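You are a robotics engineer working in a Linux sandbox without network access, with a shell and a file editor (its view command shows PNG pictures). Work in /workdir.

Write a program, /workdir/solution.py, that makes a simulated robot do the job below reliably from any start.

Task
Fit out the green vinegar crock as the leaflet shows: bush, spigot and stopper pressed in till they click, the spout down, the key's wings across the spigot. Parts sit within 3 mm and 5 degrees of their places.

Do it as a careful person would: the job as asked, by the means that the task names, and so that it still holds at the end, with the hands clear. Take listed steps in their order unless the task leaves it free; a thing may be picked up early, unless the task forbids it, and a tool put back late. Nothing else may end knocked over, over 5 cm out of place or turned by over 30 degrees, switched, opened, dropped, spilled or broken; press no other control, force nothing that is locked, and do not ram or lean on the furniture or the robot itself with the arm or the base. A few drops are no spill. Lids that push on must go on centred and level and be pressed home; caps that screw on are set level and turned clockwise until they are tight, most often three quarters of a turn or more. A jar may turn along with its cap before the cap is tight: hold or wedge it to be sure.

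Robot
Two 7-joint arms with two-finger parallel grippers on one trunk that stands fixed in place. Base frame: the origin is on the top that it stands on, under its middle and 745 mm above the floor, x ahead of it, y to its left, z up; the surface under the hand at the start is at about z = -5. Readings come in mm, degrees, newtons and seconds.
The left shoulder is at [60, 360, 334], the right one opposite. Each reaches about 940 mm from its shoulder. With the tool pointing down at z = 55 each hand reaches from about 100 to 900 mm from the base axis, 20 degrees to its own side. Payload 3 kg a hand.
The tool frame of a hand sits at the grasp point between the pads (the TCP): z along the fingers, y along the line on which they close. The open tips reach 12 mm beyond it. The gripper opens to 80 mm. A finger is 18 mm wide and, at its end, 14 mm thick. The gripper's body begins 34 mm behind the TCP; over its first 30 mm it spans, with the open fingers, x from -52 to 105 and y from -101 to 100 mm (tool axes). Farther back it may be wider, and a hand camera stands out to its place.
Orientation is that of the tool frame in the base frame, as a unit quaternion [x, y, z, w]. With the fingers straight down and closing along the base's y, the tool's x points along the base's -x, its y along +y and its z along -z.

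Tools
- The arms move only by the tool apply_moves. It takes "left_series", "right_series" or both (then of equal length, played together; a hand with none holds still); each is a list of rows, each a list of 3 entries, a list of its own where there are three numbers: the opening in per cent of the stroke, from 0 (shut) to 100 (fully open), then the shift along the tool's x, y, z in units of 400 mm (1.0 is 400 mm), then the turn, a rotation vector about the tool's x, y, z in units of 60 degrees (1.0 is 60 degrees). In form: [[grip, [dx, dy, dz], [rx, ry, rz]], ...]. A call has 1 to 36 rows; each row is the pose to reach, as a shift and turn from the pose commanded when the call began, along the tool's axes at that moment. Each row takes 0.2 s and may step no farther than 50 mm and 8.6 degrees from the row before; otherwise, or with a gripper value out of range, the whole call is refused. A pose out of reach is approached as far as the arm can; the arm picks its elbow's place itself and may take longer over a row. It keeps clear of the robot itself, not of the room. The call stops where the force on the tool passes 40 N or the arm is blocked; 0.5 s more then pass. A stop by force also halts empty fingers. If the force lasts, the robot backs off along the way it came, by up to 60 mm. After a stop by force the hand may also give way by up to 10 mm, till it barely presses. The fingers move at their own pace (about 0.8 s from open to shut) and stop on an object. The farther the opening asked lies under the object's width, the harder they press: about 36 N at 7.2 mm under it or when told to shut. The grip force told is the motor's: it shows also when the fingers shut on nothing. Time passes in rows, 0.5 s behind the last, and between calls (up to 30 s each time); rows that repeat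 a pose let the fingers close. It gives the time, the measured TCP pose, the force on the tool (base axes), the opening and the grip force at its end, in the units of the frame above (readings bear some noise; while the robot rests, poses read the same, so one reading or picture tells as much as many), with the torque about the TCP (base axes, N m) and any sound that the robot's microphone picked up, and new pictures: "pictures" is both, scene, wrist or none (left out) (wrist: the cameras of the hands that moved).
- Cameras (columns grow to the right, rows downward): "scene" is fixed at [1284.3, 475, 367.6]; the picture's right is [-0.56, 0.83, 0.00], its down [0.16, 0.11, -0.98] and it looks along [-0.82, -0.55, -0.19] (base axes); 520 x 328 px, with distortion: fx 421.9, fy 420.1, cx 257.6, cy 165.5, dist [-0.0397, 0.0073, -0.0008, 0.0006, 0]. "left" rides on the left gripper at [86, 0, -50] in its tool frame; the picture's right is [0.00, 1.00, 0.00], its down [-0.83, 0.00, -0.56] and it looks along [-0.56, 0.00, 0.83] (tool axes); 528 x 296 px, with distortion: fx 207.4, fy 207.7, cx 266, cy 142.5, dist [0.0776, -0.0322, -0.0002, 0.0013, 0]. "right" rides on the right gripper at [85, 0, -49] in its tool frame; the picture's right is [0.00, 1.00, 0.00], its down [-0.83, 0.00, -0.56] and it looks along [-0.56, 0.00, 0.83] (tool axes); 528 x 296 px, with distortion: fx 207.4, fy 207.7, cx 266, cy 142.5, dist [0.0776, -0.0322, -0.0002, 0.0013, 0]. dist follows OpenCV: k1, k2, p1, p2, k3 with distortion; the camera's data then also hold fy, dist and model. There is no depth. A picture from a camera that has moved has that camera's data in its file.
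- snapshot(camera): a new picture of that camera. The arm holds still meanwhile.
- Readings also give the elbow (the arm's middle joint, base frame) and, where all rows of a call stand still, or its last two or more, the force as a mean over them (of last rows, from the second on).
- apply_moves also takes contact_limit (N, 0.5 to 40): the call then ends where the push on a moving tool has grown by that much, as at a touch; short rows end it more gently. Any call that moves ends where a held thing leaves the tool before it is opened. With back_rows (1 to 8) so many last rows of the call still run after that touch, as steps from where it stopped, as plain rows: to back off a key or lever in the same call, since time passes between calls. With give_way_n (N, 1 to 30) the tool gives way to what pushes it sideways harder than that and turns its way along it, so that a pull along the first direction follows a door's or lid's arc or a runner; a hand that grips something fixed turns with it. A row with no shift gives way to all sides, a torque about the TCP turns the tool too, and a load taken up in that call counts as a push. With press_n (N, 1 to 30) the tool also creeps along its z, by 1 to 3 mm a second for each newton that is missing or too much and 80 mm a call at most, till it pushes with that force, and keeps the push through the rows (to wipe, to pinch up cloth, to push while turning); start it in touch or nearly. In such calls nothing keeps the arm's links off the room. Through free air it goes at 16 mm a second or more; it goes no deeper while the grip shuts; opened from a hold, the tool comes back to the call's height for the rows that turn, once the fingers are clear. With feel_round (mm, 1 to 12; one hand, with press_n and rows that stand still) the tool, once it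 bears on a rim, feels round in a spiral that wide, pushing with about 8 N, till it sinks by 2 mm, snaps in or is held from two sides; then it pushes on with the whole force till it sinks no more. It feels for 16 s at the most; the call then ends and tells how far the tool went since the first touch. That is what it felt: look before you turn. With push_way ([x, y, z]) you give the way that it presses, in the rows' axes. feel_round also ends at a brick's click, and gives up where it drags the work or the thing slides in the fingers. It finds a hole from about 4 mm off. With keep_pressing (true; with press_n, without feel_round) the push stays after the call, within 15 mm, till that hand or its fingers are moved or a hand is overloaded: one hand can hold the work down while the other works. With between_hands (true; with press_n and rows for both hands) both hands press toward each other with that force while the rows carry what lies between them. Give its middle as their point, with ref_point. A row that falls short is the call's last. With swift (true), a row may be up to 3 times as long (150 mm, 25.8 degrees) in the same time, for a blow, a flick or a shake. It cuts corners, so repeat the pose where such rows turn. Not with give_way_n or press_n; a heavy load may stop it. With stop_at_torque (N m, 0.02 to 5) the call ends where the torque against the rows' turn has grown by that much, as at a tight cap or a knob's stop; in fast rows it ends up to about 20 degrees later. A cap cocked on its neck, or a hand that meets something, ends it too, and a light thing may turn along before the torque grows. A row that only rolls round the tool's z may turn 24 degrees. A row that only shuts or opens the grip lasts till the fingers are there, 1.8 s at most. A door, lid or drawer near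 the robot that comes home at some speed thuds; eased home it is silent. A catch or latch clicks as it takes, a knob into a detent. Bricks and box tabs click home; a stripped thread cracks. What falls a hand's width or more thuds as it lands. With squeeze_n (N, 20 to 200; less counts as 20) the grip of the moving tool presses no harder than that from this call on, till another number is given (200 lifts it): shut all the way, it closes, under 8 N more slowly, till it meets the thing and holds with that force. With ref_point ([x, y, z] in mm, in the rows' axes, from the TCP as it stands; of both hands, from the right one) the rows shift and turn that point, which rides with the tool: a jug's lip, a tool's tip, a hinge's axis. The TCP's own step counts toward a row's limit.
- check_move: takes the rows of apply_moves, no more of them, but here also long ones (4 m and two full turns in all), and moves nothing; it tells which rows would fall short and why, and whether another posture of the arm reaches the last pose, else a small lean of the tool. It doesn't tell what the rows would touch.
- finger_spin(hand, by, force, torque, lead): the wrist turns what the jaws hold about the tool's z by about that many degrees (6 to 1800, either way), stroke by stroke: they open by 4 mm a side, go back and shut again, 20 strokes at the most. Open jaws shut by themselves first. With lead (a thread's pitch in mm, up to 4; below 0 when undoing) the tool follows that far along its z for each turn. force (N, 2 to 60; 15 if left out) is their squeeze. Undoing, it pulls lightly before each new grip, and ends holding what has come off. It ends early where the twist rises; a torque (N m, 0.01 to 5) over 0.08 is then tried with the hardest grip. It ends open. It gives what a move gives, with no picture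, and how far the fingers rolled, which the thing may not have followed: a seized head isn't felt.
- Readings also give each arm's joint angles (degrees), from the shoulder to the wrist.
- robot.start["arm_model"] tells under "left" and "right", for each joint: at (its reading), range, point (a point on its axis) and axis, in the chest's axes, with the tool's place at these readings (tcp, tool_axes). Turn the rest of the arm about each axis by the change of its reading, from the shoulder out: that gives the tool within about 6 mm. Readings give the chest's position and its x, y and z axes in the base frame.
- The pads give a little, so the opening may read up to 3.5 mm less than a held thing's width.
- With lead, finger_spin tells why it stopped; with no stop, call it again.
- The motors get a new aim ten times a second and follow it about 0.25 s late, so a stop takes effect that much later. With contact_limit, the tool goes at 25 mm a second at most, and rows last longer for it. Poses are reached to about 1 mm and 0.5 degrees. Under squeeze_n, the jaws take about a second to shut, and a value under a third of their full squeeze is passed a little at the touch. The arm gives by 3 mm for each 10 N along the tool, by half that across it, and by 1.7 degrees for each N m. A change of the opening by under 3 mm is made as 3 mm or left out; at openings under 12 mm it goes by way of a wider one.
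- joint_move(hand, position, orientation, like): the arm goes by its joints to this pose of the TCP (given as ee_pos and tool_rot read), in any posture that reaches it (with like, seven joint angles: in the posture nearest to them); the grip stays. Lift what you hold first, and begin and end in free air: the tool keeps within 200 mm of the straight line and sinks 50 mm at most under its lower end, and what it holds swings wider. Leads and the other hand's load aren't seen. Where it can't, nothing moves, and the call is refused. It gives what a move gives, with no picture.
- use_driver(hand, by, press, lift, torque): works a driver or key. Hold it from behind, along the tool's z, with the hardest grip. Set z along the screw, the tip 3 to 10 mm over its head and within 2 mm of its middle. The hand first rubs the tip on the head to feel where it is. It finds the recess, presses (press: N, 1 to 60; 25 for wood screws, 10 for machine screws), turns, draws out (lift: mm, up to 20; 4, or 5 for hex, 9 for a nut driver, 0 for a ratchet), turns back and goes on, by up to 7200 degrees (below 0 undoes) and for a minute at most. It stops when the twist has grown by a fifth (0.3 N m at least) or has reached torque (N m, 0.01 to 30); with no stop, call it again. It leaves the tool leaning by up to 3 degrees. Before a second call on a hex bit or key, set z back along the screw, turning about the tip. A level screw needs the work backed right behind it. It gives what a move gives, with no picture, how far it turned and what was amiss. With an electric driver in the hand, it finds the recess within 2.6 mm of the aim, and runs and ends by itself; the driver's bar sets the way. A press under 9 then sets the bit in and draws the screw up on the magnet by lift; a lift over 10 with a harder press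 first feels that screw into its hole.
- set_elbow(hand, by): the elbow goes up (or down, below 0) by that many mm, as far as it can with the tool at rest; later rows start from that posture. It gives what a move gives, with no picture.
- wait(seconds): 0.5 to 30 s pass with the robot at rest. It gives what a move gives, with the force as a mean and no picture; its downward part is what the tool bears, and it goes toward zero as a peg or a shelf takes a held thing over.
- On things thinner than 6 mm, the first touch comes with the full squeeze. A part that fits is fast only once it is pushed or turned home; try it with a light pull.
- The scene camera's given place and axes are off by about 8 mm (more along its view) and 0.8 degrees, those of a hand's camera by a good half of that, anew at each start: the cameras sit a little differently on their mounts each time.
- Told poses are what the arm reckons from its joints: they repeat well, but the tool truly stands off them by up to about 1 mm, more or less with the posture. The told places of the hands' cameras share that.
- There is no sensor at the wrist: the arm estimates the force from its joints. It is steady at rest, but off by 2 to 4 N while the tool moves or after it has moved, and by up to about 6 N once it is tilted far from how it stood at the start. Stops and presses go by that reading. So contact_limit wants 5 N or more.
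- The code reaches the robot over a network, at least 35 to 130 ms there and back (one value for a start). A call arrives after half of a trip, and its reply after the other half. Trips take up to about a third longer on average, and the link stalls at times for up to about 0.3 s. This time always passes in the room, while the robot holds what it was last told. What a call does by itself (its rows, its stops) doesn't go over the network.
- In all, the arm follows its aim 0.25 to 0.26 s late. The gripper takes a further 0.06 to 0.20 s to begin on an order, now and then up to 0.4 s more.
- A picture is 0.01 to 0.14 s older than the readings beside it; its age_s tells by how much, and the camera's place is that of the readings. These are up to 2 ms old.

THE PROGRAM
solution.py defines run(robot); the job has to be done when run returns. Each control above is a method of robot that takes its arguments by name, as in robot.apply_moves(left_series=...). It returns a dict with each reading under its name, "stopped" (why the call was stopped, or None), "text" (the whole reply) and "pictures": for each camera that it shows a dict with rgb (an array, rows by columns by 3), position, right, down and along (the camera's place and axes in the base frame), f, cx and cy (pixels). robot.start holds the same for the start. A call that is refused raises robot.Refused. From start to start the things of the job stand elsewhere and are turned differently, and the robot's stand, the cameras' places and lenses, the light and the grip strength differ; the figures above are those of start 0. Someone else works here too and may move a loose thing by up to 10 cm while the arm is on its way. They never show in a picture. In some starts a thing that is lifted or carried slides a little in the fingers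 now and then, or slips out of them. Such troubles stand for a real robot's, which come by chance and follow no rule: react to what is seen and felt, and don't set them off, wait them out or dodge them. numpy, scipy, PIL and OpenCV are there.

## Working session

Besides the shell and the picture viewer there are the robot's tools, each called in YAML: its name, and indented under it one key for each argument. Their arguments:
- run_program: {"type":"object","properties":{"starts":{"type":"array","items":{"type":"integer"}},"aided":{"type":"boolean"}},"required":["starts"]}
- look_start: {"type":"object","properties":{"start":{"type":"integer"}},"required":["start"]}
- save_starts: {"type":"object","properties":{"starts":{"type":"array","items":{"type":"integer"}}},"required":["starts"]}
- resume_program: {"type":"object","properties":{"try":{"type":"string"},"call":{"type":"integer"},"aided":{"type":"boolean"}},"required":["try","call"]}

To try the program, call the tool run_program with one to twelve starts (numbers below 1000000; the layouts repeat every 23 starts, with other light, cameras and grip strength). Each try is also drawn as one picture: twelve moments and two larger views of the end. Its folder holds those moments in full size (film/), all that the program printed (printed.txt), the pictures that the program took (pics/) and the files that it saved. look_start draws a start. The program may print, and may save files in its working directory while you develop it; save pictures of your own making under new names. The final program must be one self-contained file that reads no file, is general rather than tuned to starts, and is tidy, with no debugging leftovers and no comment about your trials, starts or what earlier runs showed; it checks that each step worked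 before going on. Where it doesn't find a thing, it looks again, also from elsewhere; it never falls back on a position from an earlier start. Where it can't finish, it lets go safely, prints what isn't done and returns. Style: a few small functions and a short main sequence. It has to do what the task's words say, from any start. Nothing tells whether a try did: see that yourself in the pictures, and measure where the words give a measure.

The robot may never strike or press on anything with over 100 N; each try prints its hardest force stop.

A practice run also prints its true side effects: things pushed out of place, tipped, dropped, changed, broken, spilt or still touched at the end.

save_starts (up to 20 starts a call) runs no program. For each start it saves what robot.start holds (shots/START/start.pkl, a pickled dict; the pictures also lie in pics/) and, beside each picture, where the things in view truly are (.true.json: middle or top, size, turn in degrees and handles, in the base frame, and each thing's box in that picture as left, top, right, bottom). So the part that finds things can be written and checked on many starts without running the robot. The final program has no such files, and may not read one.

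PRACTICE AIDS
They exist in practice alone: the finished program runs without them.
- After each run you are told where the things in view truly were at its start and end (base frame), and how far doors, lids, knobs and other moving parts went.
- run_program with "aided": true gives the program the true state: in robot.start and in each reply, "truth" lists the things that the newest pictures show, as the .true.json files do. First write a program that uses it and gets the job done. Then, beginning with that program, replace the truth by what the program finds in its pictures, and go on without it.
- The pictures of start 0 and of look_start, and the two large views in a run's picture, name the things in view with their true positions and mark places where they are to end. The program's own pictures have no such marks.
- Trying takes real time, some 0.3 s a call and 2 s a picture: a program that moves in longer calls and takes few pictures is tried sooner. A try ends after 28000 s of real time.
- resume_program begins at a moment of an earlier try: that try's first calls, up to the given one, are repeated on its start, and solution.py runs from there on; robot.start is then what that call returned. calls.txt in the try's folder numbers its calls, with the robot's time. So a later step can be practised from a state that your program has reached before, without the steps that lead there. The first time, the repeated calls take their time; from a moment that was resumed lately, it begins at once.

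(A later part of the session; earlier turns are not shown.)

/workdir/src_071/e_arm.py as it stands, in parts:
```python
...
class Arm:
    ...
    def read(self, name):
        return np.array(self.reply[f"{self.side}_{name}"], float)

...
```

run_program:
  starts: [95,96,101,102,107,108,109,110,111,112,113,114]
  aided: true

```text
start 95: the program ran to its end; ended at 891 s after 462 calls; force stops 0; side effects: none; picture: runs/071_start95/film.png
truly, at the start (base frame, mm): spigot key middle [631.0, 295.0, 34.0], turned 114.0 degrees; round wooden grate middle [325.0, -362.0, 38.0], turned 0.0 degrees; stoneware lid middle [493.0, 315.0, 32.0], turned -11.0 degrees; filling cup middle [417.0, -389.0, 44.0], turned -79.0 degrees; cork bush middle [561.0, -264.0, 34.0], turned 83.0 degrees; boxwood spigot middle [622.0, 141.0, 40.0], turned 83.0 degrees; knobbed stopper middle [420.0, 180.0, 30.0], turned -144.0 degrees; leaflet middle [229.0, 221.0, 132.0], turned 76.0 degrees; stoneware crock middle [470.0, -51.0, 117.0], turned 83.0 degrees
truly, at the end (base frame, mm): spigot key middle [600.0, -70.0, 105.0], turned 83.0 degrees; stoneware lid middle [459.0, -50.0, 233.0], turned -19.0 degrees; filling cup middle [459.0, -49.0, 255.0], turned -86.0 degrees; cork bush middle [555.0, -64.0, 92.0], turned 82.0 degrees; boxwood spigot middle [592.0, -69.0, 88.0], turned 82.0 degrees; knobbed stopper middle [459.0, -49.0, 291.0], turned -62.0 degrees
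truly, parts that move: brown carton left bottom flap turns from 90 (shut) to 0 (open) degrees: 0 at the start, 0 to 0 on the way, 0 at the end; brown carton front bottom flap turns from 90 (shut) to 0 (open) degrees: 0 at the start, 0 to 0 on the way, 0 at the end; brown carton back bottom flap turns from 90 (shut) to 0 (open) degrees: 0 at the start, 0 to 0 on the way, 0 at the end; brown carton right bottom flap turns from 90 (shut) to 0 (open) degrees: -0 at the start, -0 to -0 on the way, -0 at the end

start 96: the program ran to its end; ended at 848 s after 453 calls; force stops 0; side effects: none; picture: runs/071_start96/film.png
truly, at the start (base frame, mm): spigot key middle [558.0, 337.0, 34.0], turned -153.0 degrees; round wooden grate middle [136.0, -98.0, 38.0], turned 59.0 degrees; stoneware lid middle [684.0, 281.0, 32.0], turned -135.0 degrees; filling cup middle [210.0, -184.0, 44.0], turned -34.0 degrees; cork bush middle [333.0, -154.0, 34.0], turned 42.0 degrees; boxwood spigot middle [644.0, 113.0, 41.0], turned 42.0 degrees; knobbed stopper middle [452.0, 223.0, 30.0], turned -116.0 degrees; leaflet middle [391.0, 465.0, 133.0], turned 38.0 degrees; stoneware crock middle [403.0, 67.0, 117.0], turned 42.0 degrees; crock parts board middle [443.0, 22.0, 22.0], turned 42.0 degrees
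truly, at the end (base frame, mm): spigot key middle [489.0, -32.0, 106.0], turned -139.0 degrees; stoneware lid middle [396.0, 76.0, 233.0], turned 176.0 degrees; filling cup middle [396.0, 76.0, 255.0], turned -113.0 degrees; cork bush middle [459.0, 2.0, 92.0], turned 41.0 degrees; boxwood spigot middle [483.0, -27.0, 89.0], turned 41.0 degrees; knobbed stopper middle [396.0, 76.0, 291.0], turned 164.0 degrees; leaflet middle [391.0, 465.0, 133.0], turned 38.0 degrees
key: the key has slid in the fingers

start 101: the program ran to its end; ended at 874 s after 466 calls; force stops 0; side effects: none; picture: runs/071_start101/film.png
truly, at the start (base frame, mm): spigot key middle [446.0, 245.0, 29.0], turned 128.0 degrees; round wooden grate middle [569.0, -336.0, 33.0], turned -10.0 degrees; stoneware lid middle [522.0, 353.0, 27.0], turned -173.0 degrees; filling cup middle [238.0, -388.0, 39.0], turned 99.0 degrees; cork bush middle [491.0, -285.0, 29.0], turned 76.0 degrees; boxwood spigot middle [603.0, 109.0, 36.0], turned 76.0 degrees; knobbed stopper middle [474.0, 130.0, 26.0], turned -169.0 degrees; leaflet middle [245.0, 299.0, 128.0], turned 82.0 degrees; stoneware crock middle [427.0, -62.0, 112.0], turned 76.0 degrees; crock parts board middle [486.0, -77.0, 18.0], turned 76.0 degrees
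truly, at the end (base frame, mm): spigot key middle [557.0, -89.0, 101.0], turned 78.0 degrees; stoneware lid middle [418.0, -60.0, 228.0], turned -94.0 degrees; filling cup middle [417.0, -59.0, 250.0], turned 88.0 degrees; cork bush middle [512.0, -79.0, 87.0], turned 78.0 degrees; boxwood spigot middle [549.0, -87.0, 84.0], turned 78.0 degrees; knobbed stopper middle [417.0, -59.0, 287.0], turned -158.0 degrees
stopper: the stopper has slid in the fingers

start 102: the program ran to its end; ended at 805 s after 431 calls; force stops 0; side effects: none; picture: runs/071_start102/film.png
truly, at the start (base frame, mm): spigot key middle [461.0, 87.0, 28.0], turned 168.0 degrees; round wooden grate middle [434.0, -630.0, 32.0], turned -94.0 degrees; stoneware lid middle [488.0, 215.0, 26.0], turned -116.0 degrees; filling cup middle [583.0, -626.0, 38.0], turned -20.0 degrees; cork bush middle [564.0, -405.0, 28.0], turned 88.0 degrees; boxwood spigot middle [589.0, 4.0, 35.0], turned 88.0 degrees; knobbed stopper middle [386.0, -16.0, 25.0], turned -41.0 degrees; stoneware crock middle [454.0, -201.0, 111.0], turned 88.0 degrees; crock parts board middle [514.0, -203.0, 17.0], turned 88.0 degrees
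truly, at the end (base frame, mm): spigot key middle [586.0, -205.0, 100.0], turned -90.0 degrees; stoneware lid middle [444.0, -201.0, 227.0], turned 153.0 degrees; filling cup middle [444.0, -201.0, 249.0], turned 70.0 degrees; cork bush middle [541.0, -204.0, 86.0], turned 89.0 degrees; boxwood spigot middle [578.0, -204.0, 83.0], turned 89.0 degrees; knobbed stopper middle [444.0, -201.0, 286.0], turned -40.0 degrees

start 107: the program ran to its end; ended at 8147 s after 2584 calls; force stops 0; side effects: crock key on the floor; picture: runs/071_start107/film.png
truly, at the start (base frame, mm): spigot key middle [736.0, 192.0, 32.0], turned 24.0 degrees; round wooden grate middle [320.0, -291.0, 36.0], turned -14.0 degrees; stoneware lid middle [516.0, 349.0, 30.0], turned -140.0 degrees; filling cup middle [443.0, -422.0, 42.0], turned -10.0 degrees; cork bush middle [510.0, -253.0, 32.0], turned 76.0 degrees; boxwood spigot middle [621.0, 142.0, 39.0], turned 75.0 degrees; knobbed stopper middle [430.0, 189.0, 29.0], turned -167.0 degrees; stoneware crock middle [446.0, -30.0, 115.0], turned 75.0 degrees; leaflet middle [250.0, 264.0, 131.0], turned 73.0 degrees; crock parts board middle [505.0, -45.0, 21.0], turned 75.0 degrees
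truly, at the end (base frame, mm): round wooden grate middle [320.0, -292.0, 36.0], turned -14.0 degrees; stoneware lid middle [516.0, 349.0, 30.0], turned -140.0 degrees; filling cup middle [443.0, -423.0, 42.0], turned -10.0 degrees; cork bush middle [531.0, -50.0, 90.0], turned 77.0 degrees; boxwood spigot middle [567.0, -58.0, 87.0], turned 77.0 degrees; knobbed stopper middle [430.0, 189.0, 29.0], turned -167.0 degrees
truly, parts that move: brown carton left bottom flap turns from 90 (shut) to 0 (open) degrees: 0 at the start, 0 to 0 on the way, 0 at the end; brown carton front bottom flap turns from 90 (shut) to 0 (open) degrees: 0 at the start, 0 to 0 on the way, 0 at the end; brown carton back bottom flap turns from 90 (shut) to 0 (open) degrees: 0 at the start, 0 to 0 on the way, 0 at the end; brown carton right bottom flap turns from 90 (shut) to 0 (open) degrees: -0 at the start, -0 to -0 on the way, -0 at the end
key: the key slipped out of the fingers
key: the key does not stay put
key: the key does not stay put
key: the left hand did not get a proper grip
key: the key cannot be taken for its seat as it lies
key: the key does not stay put
key: the key does not stay put
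key: the key does not stay put
key: the key does not stay put
key: the key does not stay put
Not fitted: key, grate, lid, cup, stopper

start 108: the program ran to its end; ended at 860 s after 442 calls; force stops 0; side effects: none; picture: runs/071_start108/film.png
truly, at the start (base frame, mm): spigot key middle [619.0, 411.0, 29.0], turned 129.0 degrees; round wooden grate middle [58.0, -114.0, 33.0], turned -129.0 degrees; stoneware lid middle [700.0, 323.0, 27.0], turned -109.0 degrees; filling cup middle [241.0, -210.0, 39.0], turned -118.0 degrees; cork bush middle [318.0, -136.0, 29.0], turned 52.0 degrees; boxwood spigot middle [578.0, 181.0, 35.0], turned 52.0 degrees; knobbed stopper middle [424.0, 280.0, 25.0], turned 12.0 degrees; leaflet middle [364.0, 516.0, 127.0], turned 52.0 degrees; stoneware crock middle [349.0, 93.0, 112.0], turned 52.0 degrees; crock parts board middle [396.0, 56.0, 17.0], turned 52.0 degrees
truly, at the end (base frame, mm): spigot key middle [456.0, 17.0, 100.0], turned 54.0 degrees; stoneware lid middle [342.0, 100.0, 228.0], turned -143.0 degrees; filling cup middle [343.0, 99.0, 250.0], turned 145.0 degrees; cork bush middle [419.0, 43.0, 87.0], turned 54.0 degrees; boxwood spigot middle [449.0, 21.0, 83.0], turned 54.0 degrees; knobbed stopper middle [343.0, 99.0, 286.0], turned -53.0 degrees; leaflet middle [364.0, 516.0, 127.0], turned 52.0 degrees
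bush: the left hand fell short
key: the key slipped out of the fingers

start 109: the program ran to its end; ended at 804 s after 422 calls; force stops 0; side effects: none; picture: runs/071_start109/film.png
truly, at the start (base frame, mm): spigot key middle [609.0, 131.0, 30.0], turned -134.0 degrees; round wooden grate middle [427.0, -481.0, 34.0], turned 126.0 degrees; stoneware lid middle [437.0, 204.0, 28.0], turned -128.0 degrees; filling cup middle [381.0, -619.0, 40.0], turned -56.0 degrees; cork bush middle [541.0, -417.0, 30.0], turned 87.0 degrees; boxwood spigot middle [576.0, -8.0, 36.0], turned 86.0 degrees; knobbed stopper middle [402.0, 2.0, 26.0], turned -20.0 degrees; stoneware crock middle [436.0, -210.0, 113.0], turned 86.0 degrees; crock parts board middle [497.0, -214.0, 18.0], turned 86.0 degrees; leaflet middle [214.0, 77.0, 128.0], turned 88.0 degrees
truly, at the end (base frame, mm): spigot key middle [568.0, -215.0, 102.0], turned 89.0 degrees; stoneware lid middle [427.0, -210.0, 229.0], turned 139.0 degrees; filling cup middle [427.0, -210.0, 251.0], turned 2.0 degrees; cork bush middle [523.0, -214.0, 88.0], turned 88.0 degrees; boxwood spigot middle [560.0, -215.0, 84.0], turned 88.0 degrees; knobbed stopper middle [427.0, -210.0, 287.0], turned 158.0 degrees
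truly, parts that move: brown carton left bottom flap turns from 90 (shut) to 0 (open) degrees: 0 at the start, 0 to 0 on the way, 0 at the end; brown carton front bottom flap turns from 90 (shut) to 0 (open) degrees: 0 at the start, 0 to 0 on the way, 0 at the end; brown carton back bottom flap turns from 90 (shut) to 0 (open) degrees: 0 at the start, 0 to 0 on the way, 0 at the end; brown carton right bottom flap turns from 90 (shut) to 0 (open) degrees: -0 at the start, -0 to -0 on the way, -0 at the end

start 110: the program ran to its end; ended at 840 s after 448 calls; force stops 0; side effects: none; picture: runs/071_start110/film.png
truly, at the start (base frame, mm): spigot key middle [437.0, 74.0, 31.0], turned 145.0 degrees; round wooden grate middle [272.0, -544.0, 35.0], turned 129.0 degrees; stoneware lid middle [451.0, 204.0, 29.0], turned -44.0 degrees; filling cup middle [412.0, -404.0, 41.0], turned 3.0 degrees; cork bush middle [478.0, -375.0, 31.0], turned 78.0 degrees; boxwood spigot middle [575.0, 24.0, 38.0], turned 78.0 degrees; knobbed stopper middle [420.0, -32.0, 28.0], turned -6.0 degrees; stoneware crock middle [406.0, -154.0, 114.0], turned 78.0 degrees
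truly, at the end (base frame, mm): spigot key middle [537.0, -181.0, 103.0], turned 78.0 degrees; stoneware lid middle [397.0, -153.0, 230.0], turned 3.0 degrees; filling cup middle [397.0, -153.0, 252.0], turned -177.0 degrees; cork bush middle [492.0, -172.0, 89.0], turned 78.0 degrees; boxwood spigot middle [529.0, -179.0, 86.0], turned 79.0 degrees; knobbed stopper middle [397.0, -153.0, 289.0], turned -78.0 degrees
truly, parts that move: brown carton left bottom flap turns from 90 (shut) to 0 (open) degrees: 0 at the start, 0 to 0 on the way, 0 at the end; brown carton front bottom flap turns from 90 (shut) to 0 (open) degrees: 0 at the start, 0 to 0 on the way, 0 at the end; brown carton back bottom flap turns from 90 (shut) to 0 (open) degrees: 0 at the start, 0 to 0 on the way, 0 at the end; brown carton right bottom flap turns from 90 (shut) to 0 (open) degrees: -0 at the start, -0 to -0 on the way, -0 at the end

start 111: the program ran to its end; ended at 756 s after 417 calls; force stops 0; side effects: none; picture: runs/071_start111/film.png
truly, at the start (base frame, mm): spigot key middle [671.0, 126.0, 31.0], turned -138.0 degrees; round wooden grate middle [106.0, -225.0, 35.0], turned -48.0 degrees; stoneware lid middle [681.0, 248.0, 29.0], turned 40.0 degrees; filling cup middle [199.0, -264.0, 41.0], turned 178.0 degrees; cork bush middle [339.0, -185.0, 31.0], turned 41.0 degrees; boxwood spigot middle [653.0, 79.0, 38.0], turned 41.0 degrees; knobbed stopper middle [482.0, 149.0, 27.0], turned -101.0 degrees; stoneware crock middle [411.0, 35.0, 114.0], turned 41.0 degrees; crock parts board middle [451.0, -10.0, 19.0], turned 41.0 degrees; leaflet middle [384.0, 425.0, 129.0], turned 34.0 degrees
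truly, at the end (base frame, mm): spigot key middle [498.0, -65.0, 103.0], turned -140.0 degrees; stoneware lid middle [406.0, 44.0, 230.0], turned -65.0 degrees; filling cup middle [406.0, 44.0, 252.0], turned 128.0 degrees; cork bush middle [468.0, -31.0, 89.0], turned 41.0 degrees; boxwood spigot middle [493.0, -59.0, 85.0], turned 40.0 degrees; knobbed stopper middle [406.0, 44.0, 288.0], turned -91.0 degrees; leaflet middle [384.0, 425.0, 129.0], turned 34.0 degrees
grate: the grate has turned in the fingers

start 112: the program ran to its end; ended at 941 s after 476 calls; force stops 0; side effects: none; picture: runs/071_start112/film.png
truly, at the start (base frame, mm): spigot key middle [572.0, 322.0, 31.0], turned -109.0 degrees; round wooden grate middle [230.0, -77.0, 35.0], turned -172.0 degrees; stoneware lid middle [729.0, 350.0, 29.0], turned -104.0 degrees; filling cup middle [238.0, -313.0, 41.0], turned 149.0 degrees; cork bush middle [332.0, -153.0, 31.0], turned 41.0 degrees; boxwood spigot middle [649.0, 107.0, 38.0], turned 41.0 degrees; knobbed stopper middle [519.0, 264.0, 27.0], turned -34.0 degrees; leaflet middle [411.0, 436.0, 129.0], turned 56.0 degrees; stoneware crock middle [407.0, 66.0, 114.0], turned 41.0 degrees; crock parts board middle [446.0, 20.0, 19.0], turned 41.0 degrees
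truly, at the end (base frame, mm): spigot key middle [495.0, -34.0, 103.0], turned -137.0 degrees; stoneware lid middle [401.0, 74.0, 230.0], turned -33.0 degrees; filling cup middle [401.0, 75.0, 252.0], turned -119.0 degrees; cork bush middle [465.0, 1.0, 89.0], turned 41.0 degrees; boxwood spigot middle [489.0, -28.0, 85.0], turned 41.0 degrees; knobbed stopper middle [401.0, 75.0, 288.0], turned 52.0 degrees; leaflet middle [411.0, 436.0, 129.0], turned 56.0 degrees
cup: the cup cannot be taken for its seat as it lies

start 113: the program ran to its end; ended at 845 s after 455 calls; force stops 0; side effects: none; picture: runs/071_start113/film.png
truly, at the start (base frame, mm): spigot key middle [773.0, 118.0, 33.0], turned -159.0 degrees; round wooden grate middle [155.0, -90.0, 37.0], turned -107.0 degrees; stoneware lid middle [763.0, 270.0, 31.0], turned -100.0 degrees; filling cup middle [247.0, -328.0, 43.0], turned -28.0 degrees; cork bush middle [337.0, -177.0, 33.0], turned 44.0 degrees; boxwood spigot middle [638.0, 101.0, 40.0], turned 44.0 degrees; knobbed stopper middle [496.0, 126.0, 30.0], turned -33.0 degrees; leaflet middle [397.0, 474.0, 132.0], turned 30.0 degrees; stoneware crock middle [399.0, 47.0, 116.0], turned 44.0 degrees; crock parts board middle [441.0, 3.0, 22.0], turned 44.0 degrees
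truly, at the end (base frame, mm): spigot key middle [488.0, -49.0, 105.0], turned 43.0 degrees; stoneware lid middle [391.0, 56.0, 232.0], turned 92.0 degrees; filling cup middle [392.0, 55.0, 254.0], turned -76.0 degrees; cork bush middle [457.0, -16.0, 91.0], turned 43.0 degrees; boxwood spigot middle [483.0, -43.0, 88.0], turned 43.0 degrees; knobbed stopper middle [392.0, 55.0, 291.0], turned -80.0 degrees; leaflet middle [397.0, 474.0, 132.0], turned 30.0 degrees

start 114: the program ran to its end; ended at 886 s after 474 calls; force stops 0; side effects: none; picture: runs/071_start114/film.png
truly, at the start (base frame, mm): spigot key middle [691.0, 236.0, 30.0], turned -109.0 degrees; round wooden grate middle [456.0, -517.0, 34.0], turned 45.0 degrees; stoneware lid middle [524.0, 267.0, 28.0], turned 164.0 degrees; filling cup middle [419.0, -394.0, 40.0], turned -122.0 degrees; cork bush middle [483.0, -289.0, 30.0], turned 77.0 degrees; boxwood spigot middle [587.0, 108.0, 37.0], turned 77.0 degrees; knobbed stopper middle [447.0, 84.0, 27.0], turned 22.0 degrees; stoneware crock middle [415.0, -67.0, 113.0], turned 77.0 degrees; crock parts board middle [474.0, -81.0, 19.0], turned 77.0 degrees; leaflet middle [206.0, 248.0, 129.0], turned 74.0 degrees
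truly, at the end (base frame, mm): spigot key middle [546.0, -97.0, 102.0], turned -100.0 degrees; stoneware lid middle [407.0, -66.0, 229.0], turned 123.0 degrees; filling cup middle [407.0, -66.0, 251.0], turned -89.0 degrees; cork bush middle [502.0, -87.0, 88.0], turned 77.0 degrees; boxwood spigot middle [538.0, -96.0, 85.0], turned 77.0 degrees; knobbed stopper middle [407.0, -66.0, 288.0], turned 10.0 degrees
truly, parts that move: brown carton left bottom flap turns from 90 (shut) to 0 (open) degrees: 0 at the start, 0 to 0 on the way, 0 at the end; brown carton front bottom flap turns from 90 (shut) to 0 (open) degrees: 0 at the start, 0 to 0 on the way, 0 at the end; brown carton left wall turns from 90 (shut) to 0 (open) degrees: 2 at the start, 2 to 2 on the way, 2 at the end; brown carton back bottom flap turns from 90 (shut) to 0 (open) degrees: 0 at the start, 0 to 0 on the way, 0 at the end; brown carton back wall turns from 90 (shut) to 0 (open) degrees: 178 at the start, 178 to 178 on the way, 178 at the end; brown carton right bottom flap turns from 90 (shut) to 0 (open) degrees: -0 at the start, -0 to -0 on the way, -0 at the end
```

```bash
cd /workdir && cp -r src src_071 && ./seg 071_start107 "===== key" "does not stay put" 170 | head -70; ls runs/071_start107/pics | grep png | sed 's/.png//; s/_left/l/; s/_right/r/' | awk '$1+0>190 && $1+0<330' | tr '\n' ' '
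```

```text
# ===== key
# cost 256.89
# cost 256.89
# plan key left 15.0 plan_grasp 38 True
196 left {} t=405.8 p=[736.2, 192.9, 125.6] F=[-0.3, 1.5, 3.8] w=80.0/0.1 
197 left {} t=406.8 p=[735.8, 190.2, 124.5] F=[-0.2, 2.1, 1.7] w=80.0/0.1 
198 left {} t=408.0 p=[762.9, 202.3, 124.8] F=[0.8, 1.5, 1.8] w=80.0/0.0 
200 left {} t=409.4 p=[708.5, 178.0, 124.4] F=[0.9, 1.7, 1.2] w=80.0/0.1 
202 left {} t=410.5 p=[735.8, 190.1, 124.2] F=[-1.4, 0.1, 4.6] w=80.0/0.0 
# track key 0.39 0.79
# hover key err [-0.2 1.5 0.2] yaw -0.5 tilt 0
203 left {} t=412.5 p=[735.6, 193.3, 84.5] F=[-0.1, 2.1, 2.8] w=61.9/0.0 
# track key 0.38 0.88
# near key err [-0.3 1.7 0.8] yaw 0.2 tilt 0
205 left {'contact_limit': 8} t=416.0 p=[735.6, 192.9, 49.6] F=[-0.4, 1.1, 2.4] w=50.9/0.0 
206 left {'squeeze_n': 60} t=417.9 p=[735.3, 193.2, 49.6] F=[-0.1, 2.3, 1.8] w=38.0/42.9 
# slid 3.5 [-1.07 -0.18 0.03] [ 0.09 0.66 -0.08] 0.79 0.79
208 left {} t=420.4 p=[735.4, 192.5, 100.0] F=[1.2, 1.6, 3.1] w=38.0/42.9 
210 left {} t=422.7 p=[720.9, 157.4, 98.7] F=[2.9, 0.7, 2.7] w=0.0/24.0 stopped in row 7 (left hand): the held thing left the tool
# TROUBLE the key slipped out of the fingers
211 left {} t=424.3 p=[720.7, 157.5, 98.8] F=[2.9, 1.3, 2.5] w=12.9/0.1 heard: thud, thud, thud
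212 left {'contact_limit': 11} t=426.8 p=[721.0, 157.7, 124.0] F=[0.8, 0.3, 2.8] w=12.9/0.0 
213 left {} t=428.0 p=[720.2, 157.9, 148.8] F=[0.9, 1.6, 3.0] w=12.9/0.1 
214 left {} t=429.6 p=[720.4, 157.8, 148.7] F=[0.4, 1.3, 3.2] w=79.6/0.1 
216 left {} t=434.6 p=[439.5, 575.3, 430.3] F=[1.9, 1.1, 3.1] w=79.6/0.0 
218 left {} t=439.7 p=[752.1, 217.3, 183.8] F=[0.8, 1.6, 1.8] w=79.6/0.0 
219 left {} t=441.0 p=[778.6, 202.5, 184.5] F=[1.7, 1.7, 2.2] w=79.6/0.0 
221 left {} t=442.5 p=[725.1, 232.4, 183.2] F=[0.5, 1.9, 1.8] w=79.6/0.0 
223 left {} t=443.5 p=[752.6, 216.6, 184.3] F=[1.3, 2.4, 2.8] w=79.6/0.2 
# find key 0.91
# stereo 0.44 0.77
# find key 0.89
# stereo 0.51 0.87
225 left {} t=462.5 p=[699.4, 319.6, 182.6] F=[1.1, 0.6, 1.1] w=79.6/0.0 
226 left {} t=463.7 p=[728.8, 318.8, 182.5] F=[-0.8, 0.3, 0.6] w=79.6/0.1 
228 left {} t=465.2 p=[670.0, 320.3, 182.8] F=[0.0, 0.5, 2.0] w=79.6/0.0 
230 left {} t=466.2 p=[699.3, 318.9, 182.5] F=[-1.6, 1.6, 1.0] w=79.6/0.1 
# find key 0.85
# stereo 0.36 0.63
# find key 0.81
# stereo 0.34 0.41
232 left {} t=489.1 p=[669.4, 69.8, 183.3] F=[0.7, 0.8, 0.7] w=79.6/0.2 
233 left {} t=490.3 p=[684.5, 44.3, 182.7] F=[-0.4, 2.2, 2.3] w=79.6/0.0 
235 left {} t=491.7 p=[654.1, 96.3, 183.9] F=[1.1, 2.4, 1.8] w=79.6/0.0 
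237 left {} t=492.8 p=[669.5, 69.8, 182.7] F=[-0.5, 0.4, 1.6] w=79.6/0.1 
# find key 0.9
# stereo 0.39 0.56
# find key 0.88
# stereo 0.37 0.58
239 left {} t=515.0 p=[554.2, 347.1, 182.9] F=[0.6, 1.5, 2.5] w=79.6/0.0 
240 left {} t=516.1 p=[569.1, 320.6, 183.0] F=[0.5, 1.8, 1.7] w=79.6/0.0 
242 left {} t=517.6 p=[539.1, 373.4, 182.8] F=[0.2, 1.8, 0.2] w=79.6/0.0 
244 left {} t=518.6 p=[555.1, 346.5, 182.8] F=[0.0, 0.5, 1.4] w=79.6/0.0 
# find key 1.06
# stereo 0.6 1.14
# find key 1.07
# stereo 0.58 1.11
246 left {} t=540.1 p=[472.3, 161.0, 184.0] F=[-0.8, 0.6, 1.5] w=79.6/0.0 
247 left {} t=541.3 p=[501.9, 161.0, 183.9] F=[-0.8, -0.6, 0.6] w=79.6/0.0 
249 left {} t=542.8 p=[443.4, 160.9, 184.5] F=[1.0, 2.7, 1.5] w=79.6/0.1 
251 left {} t=543.8 p=[471.4, 161.0, 183.3] F=[-0.7, -0.2, 1.0] w=79.6/0.1 
# find key 0.86
# stereo 0.49 0.71
# find key 1.04
# stereo 0.53 0.75
253 left {} t=564.3 p=[439.1, 575.7, 430.1] F=[0.8, 0.2, 1.8] w=79.6/0.0 
254 joint_move left {'hand': 'left', 'position': [439.84, 576.15, 430.0], 'like': [-36.5, -22.34, 5.88, 127.35, 2.32, 74.89, -31.66], 'orientation': [0.0, 1.0, 0.0, 0.0]}
256 right {} t=570.6 p=[592.3, -225.8, 183.6] F=[0.4, -2.7, 0.8] w=80.0/0.0 
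257 right {} t=571.8 p=[565.3, -241.0, 183.8] F=[1.2, -0.1, 0.9] w=80.0/0.1 
259 right {} t=573.2 p=[618.6, -210.1, 183.6] F=[0.4, -1.2, 1.1] w=80.0/0.1 
211r 213r 230l 232l 235l 238l 252l 254l 260l 262l 268l 270l 276l 278l 284l 286l 295r 297r 302r 304r 310r 312r 318r 320r 
```

```bash
cd /workdir && cat > /tmp/g3.py <<'E'
import glob,re,numpy as np
for f in sorted(glob.glob('runs/0[3-7]*/log.txt')):
    if f.split('/')[1][:3] not in ('032','043','045','046','047','051','062','071'): continue
    L=open(f).read().split('\n'); grip={}; cur=None; plan=None
    for n,l in enumerate(L):
        if l.startswith('# plan'): plan=l.split()[2:6]
        m=re.match(r'(\d+) apply_moves (\w+) (\{.*?\}) t=(\S+) p=(\[.*?\]) F=(\[.*?\]) w=([\d.]+)/([\d.]+)',l)
        if m:
            cur=m
            if 'squeeze' in m[3]: grip[m[2]]=m
        if 'slipped out' in l:
            g=grip[cur[2]]; d=np.array(eval(cur[5]))-eval(g[5])
            print(f.split('/')[1],*plan,'dt',round(float(cur[4])-float(g[4]),1),'dz',round(d[2]),'dxy',round(np.hypot(*d[:2])),'grip',g[7],g[8])
E
python3 /tmp/g3.py; for s in 96 101 108 111 112; do echo == $s; grep -B7 -A3 TROUBLE runs/071_start$s/log.txt | grep -vE "snapshot|check_move" | sed -E 's/apply_moves //; s/ q=\[[^]]*\]//' | cut -c1-200; done
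```

```text
032_start27 lid left 0.0 plan_grasp dt 3.7 dz 143 dxy 16 grip 35.0 42.1
043_start26 key left 5.0 plan_grasp dt 4.2 dz 110 dxy 165 grip 38.1 30.9
043_start38 spigot left 76.0 plan_shift dt 27.1 dz 132 dxy 4 grip 25.0 33.8
043_start41 spigot right 35.0 plan_grasp dt 2.3 dz 50 dxy 0 grip 24.3 35.7
043_start41 spigot right 76.0 plan_shift dt 12.6 dz 83 dxy 16 grip 26.0 35.7
043_start41 spigot right 35.0 plan_grasp dt 4.5 dz 111 dxy 12 grip 24.3 36.0
043_start44 key left 5.0 plan_grasp dt 7.1 dz 107 dxy 167 grip 38.0 45.2
043_start44 grate left 10.0 plan_grasp dt 3.9 dz 160 dxy 93 grip 15.8 45.0
045_start26 spigot left 75.0 plan_grasp dt 2.1 dz 50 dxy 0 grip 25.0 31.1
045_start26 key left 97.44 plan_shift dt 28.1 dz 55 dxy 16 grip 9.3 30.8
045_start26 key left 117.49 plan_shift dt 2.5 dz 50 dxy 1 grip 9.3 31.2
045_start26 key left 98.31 plan_shift dt 32.0 dz 35 dxy 27 grip 9.3 30.8
045_start26 key left 99.44 plan_shift dt 33.5 dz 52 dxy 31 grip 9.3 30.5
045_start26 grate left 5.0 plan_grasp dt 2.6 dz 50 dxy 1 grip 15.9 30.8
045_start44 bush right 60.0 plan_grasp dt 2.0 dz 50 dxy 0 grip 31.0 44.9
045_start44 key left 10.0 plan_grasp dt 4.9 dz 65 dxy 62 grip 38.0 45.5
045_start44 grate left 10.0 plan_grasp dt 2.1 dz 46 dxy 1 grip 15.8 44.9
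045_start45 lid left 0.0 plan_grasp dt 4.7 dz 113 dxy 48 grip 34.1 34.7
046_start48 cup right 5.0 plan_grasp dt 2.1 dz 43 dxy 0 grip 41.2 31.5
047_start58 key left 15.0 plan_grasp dt 2.4 dz 50 dxy 0 grip 38.0 31.4
051_start66 grate left 0.0 plan_grasp dt 4.1 dz 134 dxy 58 grip 15.4 33.4
051_start68 key left 10.0 plan_grasp dt 4.5 dz 58 dxy 48 grip 38.0 40.8
051_start68 grate right 0.0 plan_grasp dt 2.5 dz 50 dxy 1 grip 15.2 40.8
051_start71 cup right 5.0 plan_grasp dt 2.4 dz 50 dxy 0 grip 41.4 29.6
051_start71 cup right 5.0 plan_grasp dt 2.9 dz 50 dxy 0 grip 40.3 30.3
062_start86 stopper right 20.0 plan_grasp dt 4.4 dz 198 dxy 93 grip 20.9 42.8
062_start87 spigot right 60.0 plan_grasp dt 2.4 dz 49 dxy 1 grip 25.0 34.1
062_start91 lid left 5.0 plan_grasp dt 14.0 dz 226 dxy 312 grip 33.8 38.8
071_start107 key left 15.0 plan_grasp dt 4.8 dz 49 dxy 39 grip 38.0 42.9
071_start108 key left 15.0 plan_grasp dt 2.5 dz 50 dxy 0 grip 38.1 41.9
== 96
# slid 1.8 [ 0.24 -0.07 -0.38] [0.02 0.13 0.07] 0.56 0.56
# CHECK aim crock err [-0.7 -0.8  0.5] yaw -0.4 tilt 90 0.79 [-1.39 -0.41  0.6 ]
214 left {} t=423.8 p=[488.4, -34.8, 151.7] F=[-1.8, 2.2, -0.2] w=37.2/29.6 
# slid inf [-2.25  0.03  3.62] [-0.04 -0.51  0.03] 0.87 0.87
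# CHECK before key err [-0.7 -0.5  5.4] yaw 0.6 tilt 1
216 left {} t=426.7 p=[488.2, -34.1, 191.8] F=[-1.4, -0.5, -1.9] w=37.2/29.6 
# TROUBLE the key has slid in the fingers
# travel left 1 0 0.8 (80, (0, 0, 0, 0, 0, 0, 0))
218 left {} t=429.4 p=[489.9, -36.9, 195.8] F=[-2.1, 1.6, -0.2] w=37.2/29.8 
== 101
# slid 1.8 [-0.03 -0.22 -0.02] [ 0.01  0.86 -0.  ] 0.75 0.75
# CHECK aim crock err [0.3 0.4 0.8] yaw 0.4 tilt 90 0.69 [ 0.82  1.25 -1.02]
430 left {} t=824.3 p=[418.5, -58.8, 321.5] F=[0.9, 0.1, 0.6] w=20.7/41.9 
# slid inf [0.73 0.07 4.91] [ 0.01  0.24 -0.  ] 0.23 0.74
# CHECK before stopper err [0.2 0.8 6.1] tilt 1
432 left {} t=827.1 p=[418.3, -58.9, 361.7] F=[0.1, -0.6, -2.0] w=20.5/42.4 
# TROUBLE the stopper has slid in the fingers
# travel left 1 0 0.8 (80, (0, 0, 0, 0, 0, 0, 0))
434 left {} t=829.3 p=[419.1, -58.3, 361.9] F=[0.6, 0.0, -0.9] w=20.5/41.9 
== 108
# ===== bush
1 left {} t=2.0 p=[421.4, 215.3, 455.5] F=[1.1, 3.0, -1.4] w=79.9/0.1 left hand out of reach, approached as far as the arm can: row 7 (row 7: the arm would meet the other arm; short by 17.0 mm and 2.0
# TROUBLE the left hand fell short
2 right {} t=3.3 p=[576.5, 47.8, 346.2] F=[-0.2, 0.2, -0.2] w=79.9/0.0 
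3 right {'contact_limit': 11} t=5.9 p=[576.5, 47.9, 371.2] F=[-0.5, 0.6, -1.3] w=79.9/0.1 
4 right {} t=7.1 p=[576.4, 47.8, 396.0] F=[-0.1, 0.5, -0.9] w=79.9/0.1 
--
# track key 0.76 0.9
# CHECK near key err [ 0.9  0.4 -0.7] yaw 0.2 tilt 0
182 left {'contact_limit': 8} t=378.0 p=[620.3, 412.5, 44.4] F=[1.3, 1.2, -0.5] w=50.7/0.1 
183 left {'squeeze_n': 60} t=379.8 p=[620.4, 412.6, 44.5] F=[0.9, 1.2, -0.8] w=38.1/41.9 
# slid 3.5 [-2.89  0.17  1.78] [-0.03  1.45 -0.09] 0.8 0.8
185 left {} t=382.3 p=[620.1, 412.3, 94.7] F=[0.1, 2.5, -1.4] w=0.0/32.1 stopped in row 6 (left hand): the held thing left the tool; the commanded pose is now the measured one
# TROUBLE the key slipped out of the fingers
186 left {} t=383.9 p=[620.2, 412.2, 94.7] F=[-0.1, 2.5, -1.7] w=12.9/0.1 
187 left {'contact_limit': 11} t=386.4 p=[619.9, 412.2, 120.1] F=[0.5, 1.2, -1.1] w=12.9/0.0 
188 left {} t=387.6 p=[620.5, 412.3, 144.2] F=[0.8, 1.8, -1.5] w=12.9/0.0 
== 111
277 left {} t=523.5 p=[407.7, 43.2, 308.8] F=[-0.7, -3.2, -0.5] w=15.9/36.9 
278 left {} t=524.6 p=[397.2, 15.2, 309.2] F=[-1.6, -1.6, 0.6] w=15.9/36.6 
280 left {} t=526.1 p=[418.1, 70.9, 308.9] F=[-1.5, -3.6, 0.5] w=15.9/37.2 
282 left {} t=527.1 p=[407.9, 42.8, 308.4] F=[-1.2, -0.5, 0.5] w=15.9/37.0 
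# slid 1.8 [0.63 0.07 0.28] [ 0.19  7.26 -0.09] 0.5 0.61
# TROUBLE the grate has turned in the fingers
# travel left 11 0 4.3 (430, (0, 0, 0, 0, 0, 0, 0))
284 left {} t=534.4 p=[407.4, 44.2, 309.6] F=[-0.9, -0.9, 0.4] w=15.9/36.8 
== 112
361 right {} t=705.2 p=[280.0, -316.1, 180.4] F=[0.0, -3.0, 0.8] w=80.0/0.1 
# find cup 1.48
# stereo 0.66 1.37
# find cup 1.17
# stereo 0.47 1.19
# CHECK search cup err [-2.5 -0.5 -0.8] tilt 180
# cost inf
# TROUBLE the cup cannot be taken for its seat as it lies
362 right {} t=715.1 p=[279.8, -316.2, 180.4] F=[0.1, -3.1, 0.9] w=80.0/0.0 
363 right {'contact_limit': 11} t=717.6 p=[279.6, -316.1, 205.3] F=[-0.7, -3.1, 0.3] w=80.0/0.1 
364 right {} t=718.8 p=[279.8, -316.2, 229.8] F=[-0.8, -2.9, 0.5] w=80.0/0.2 
```

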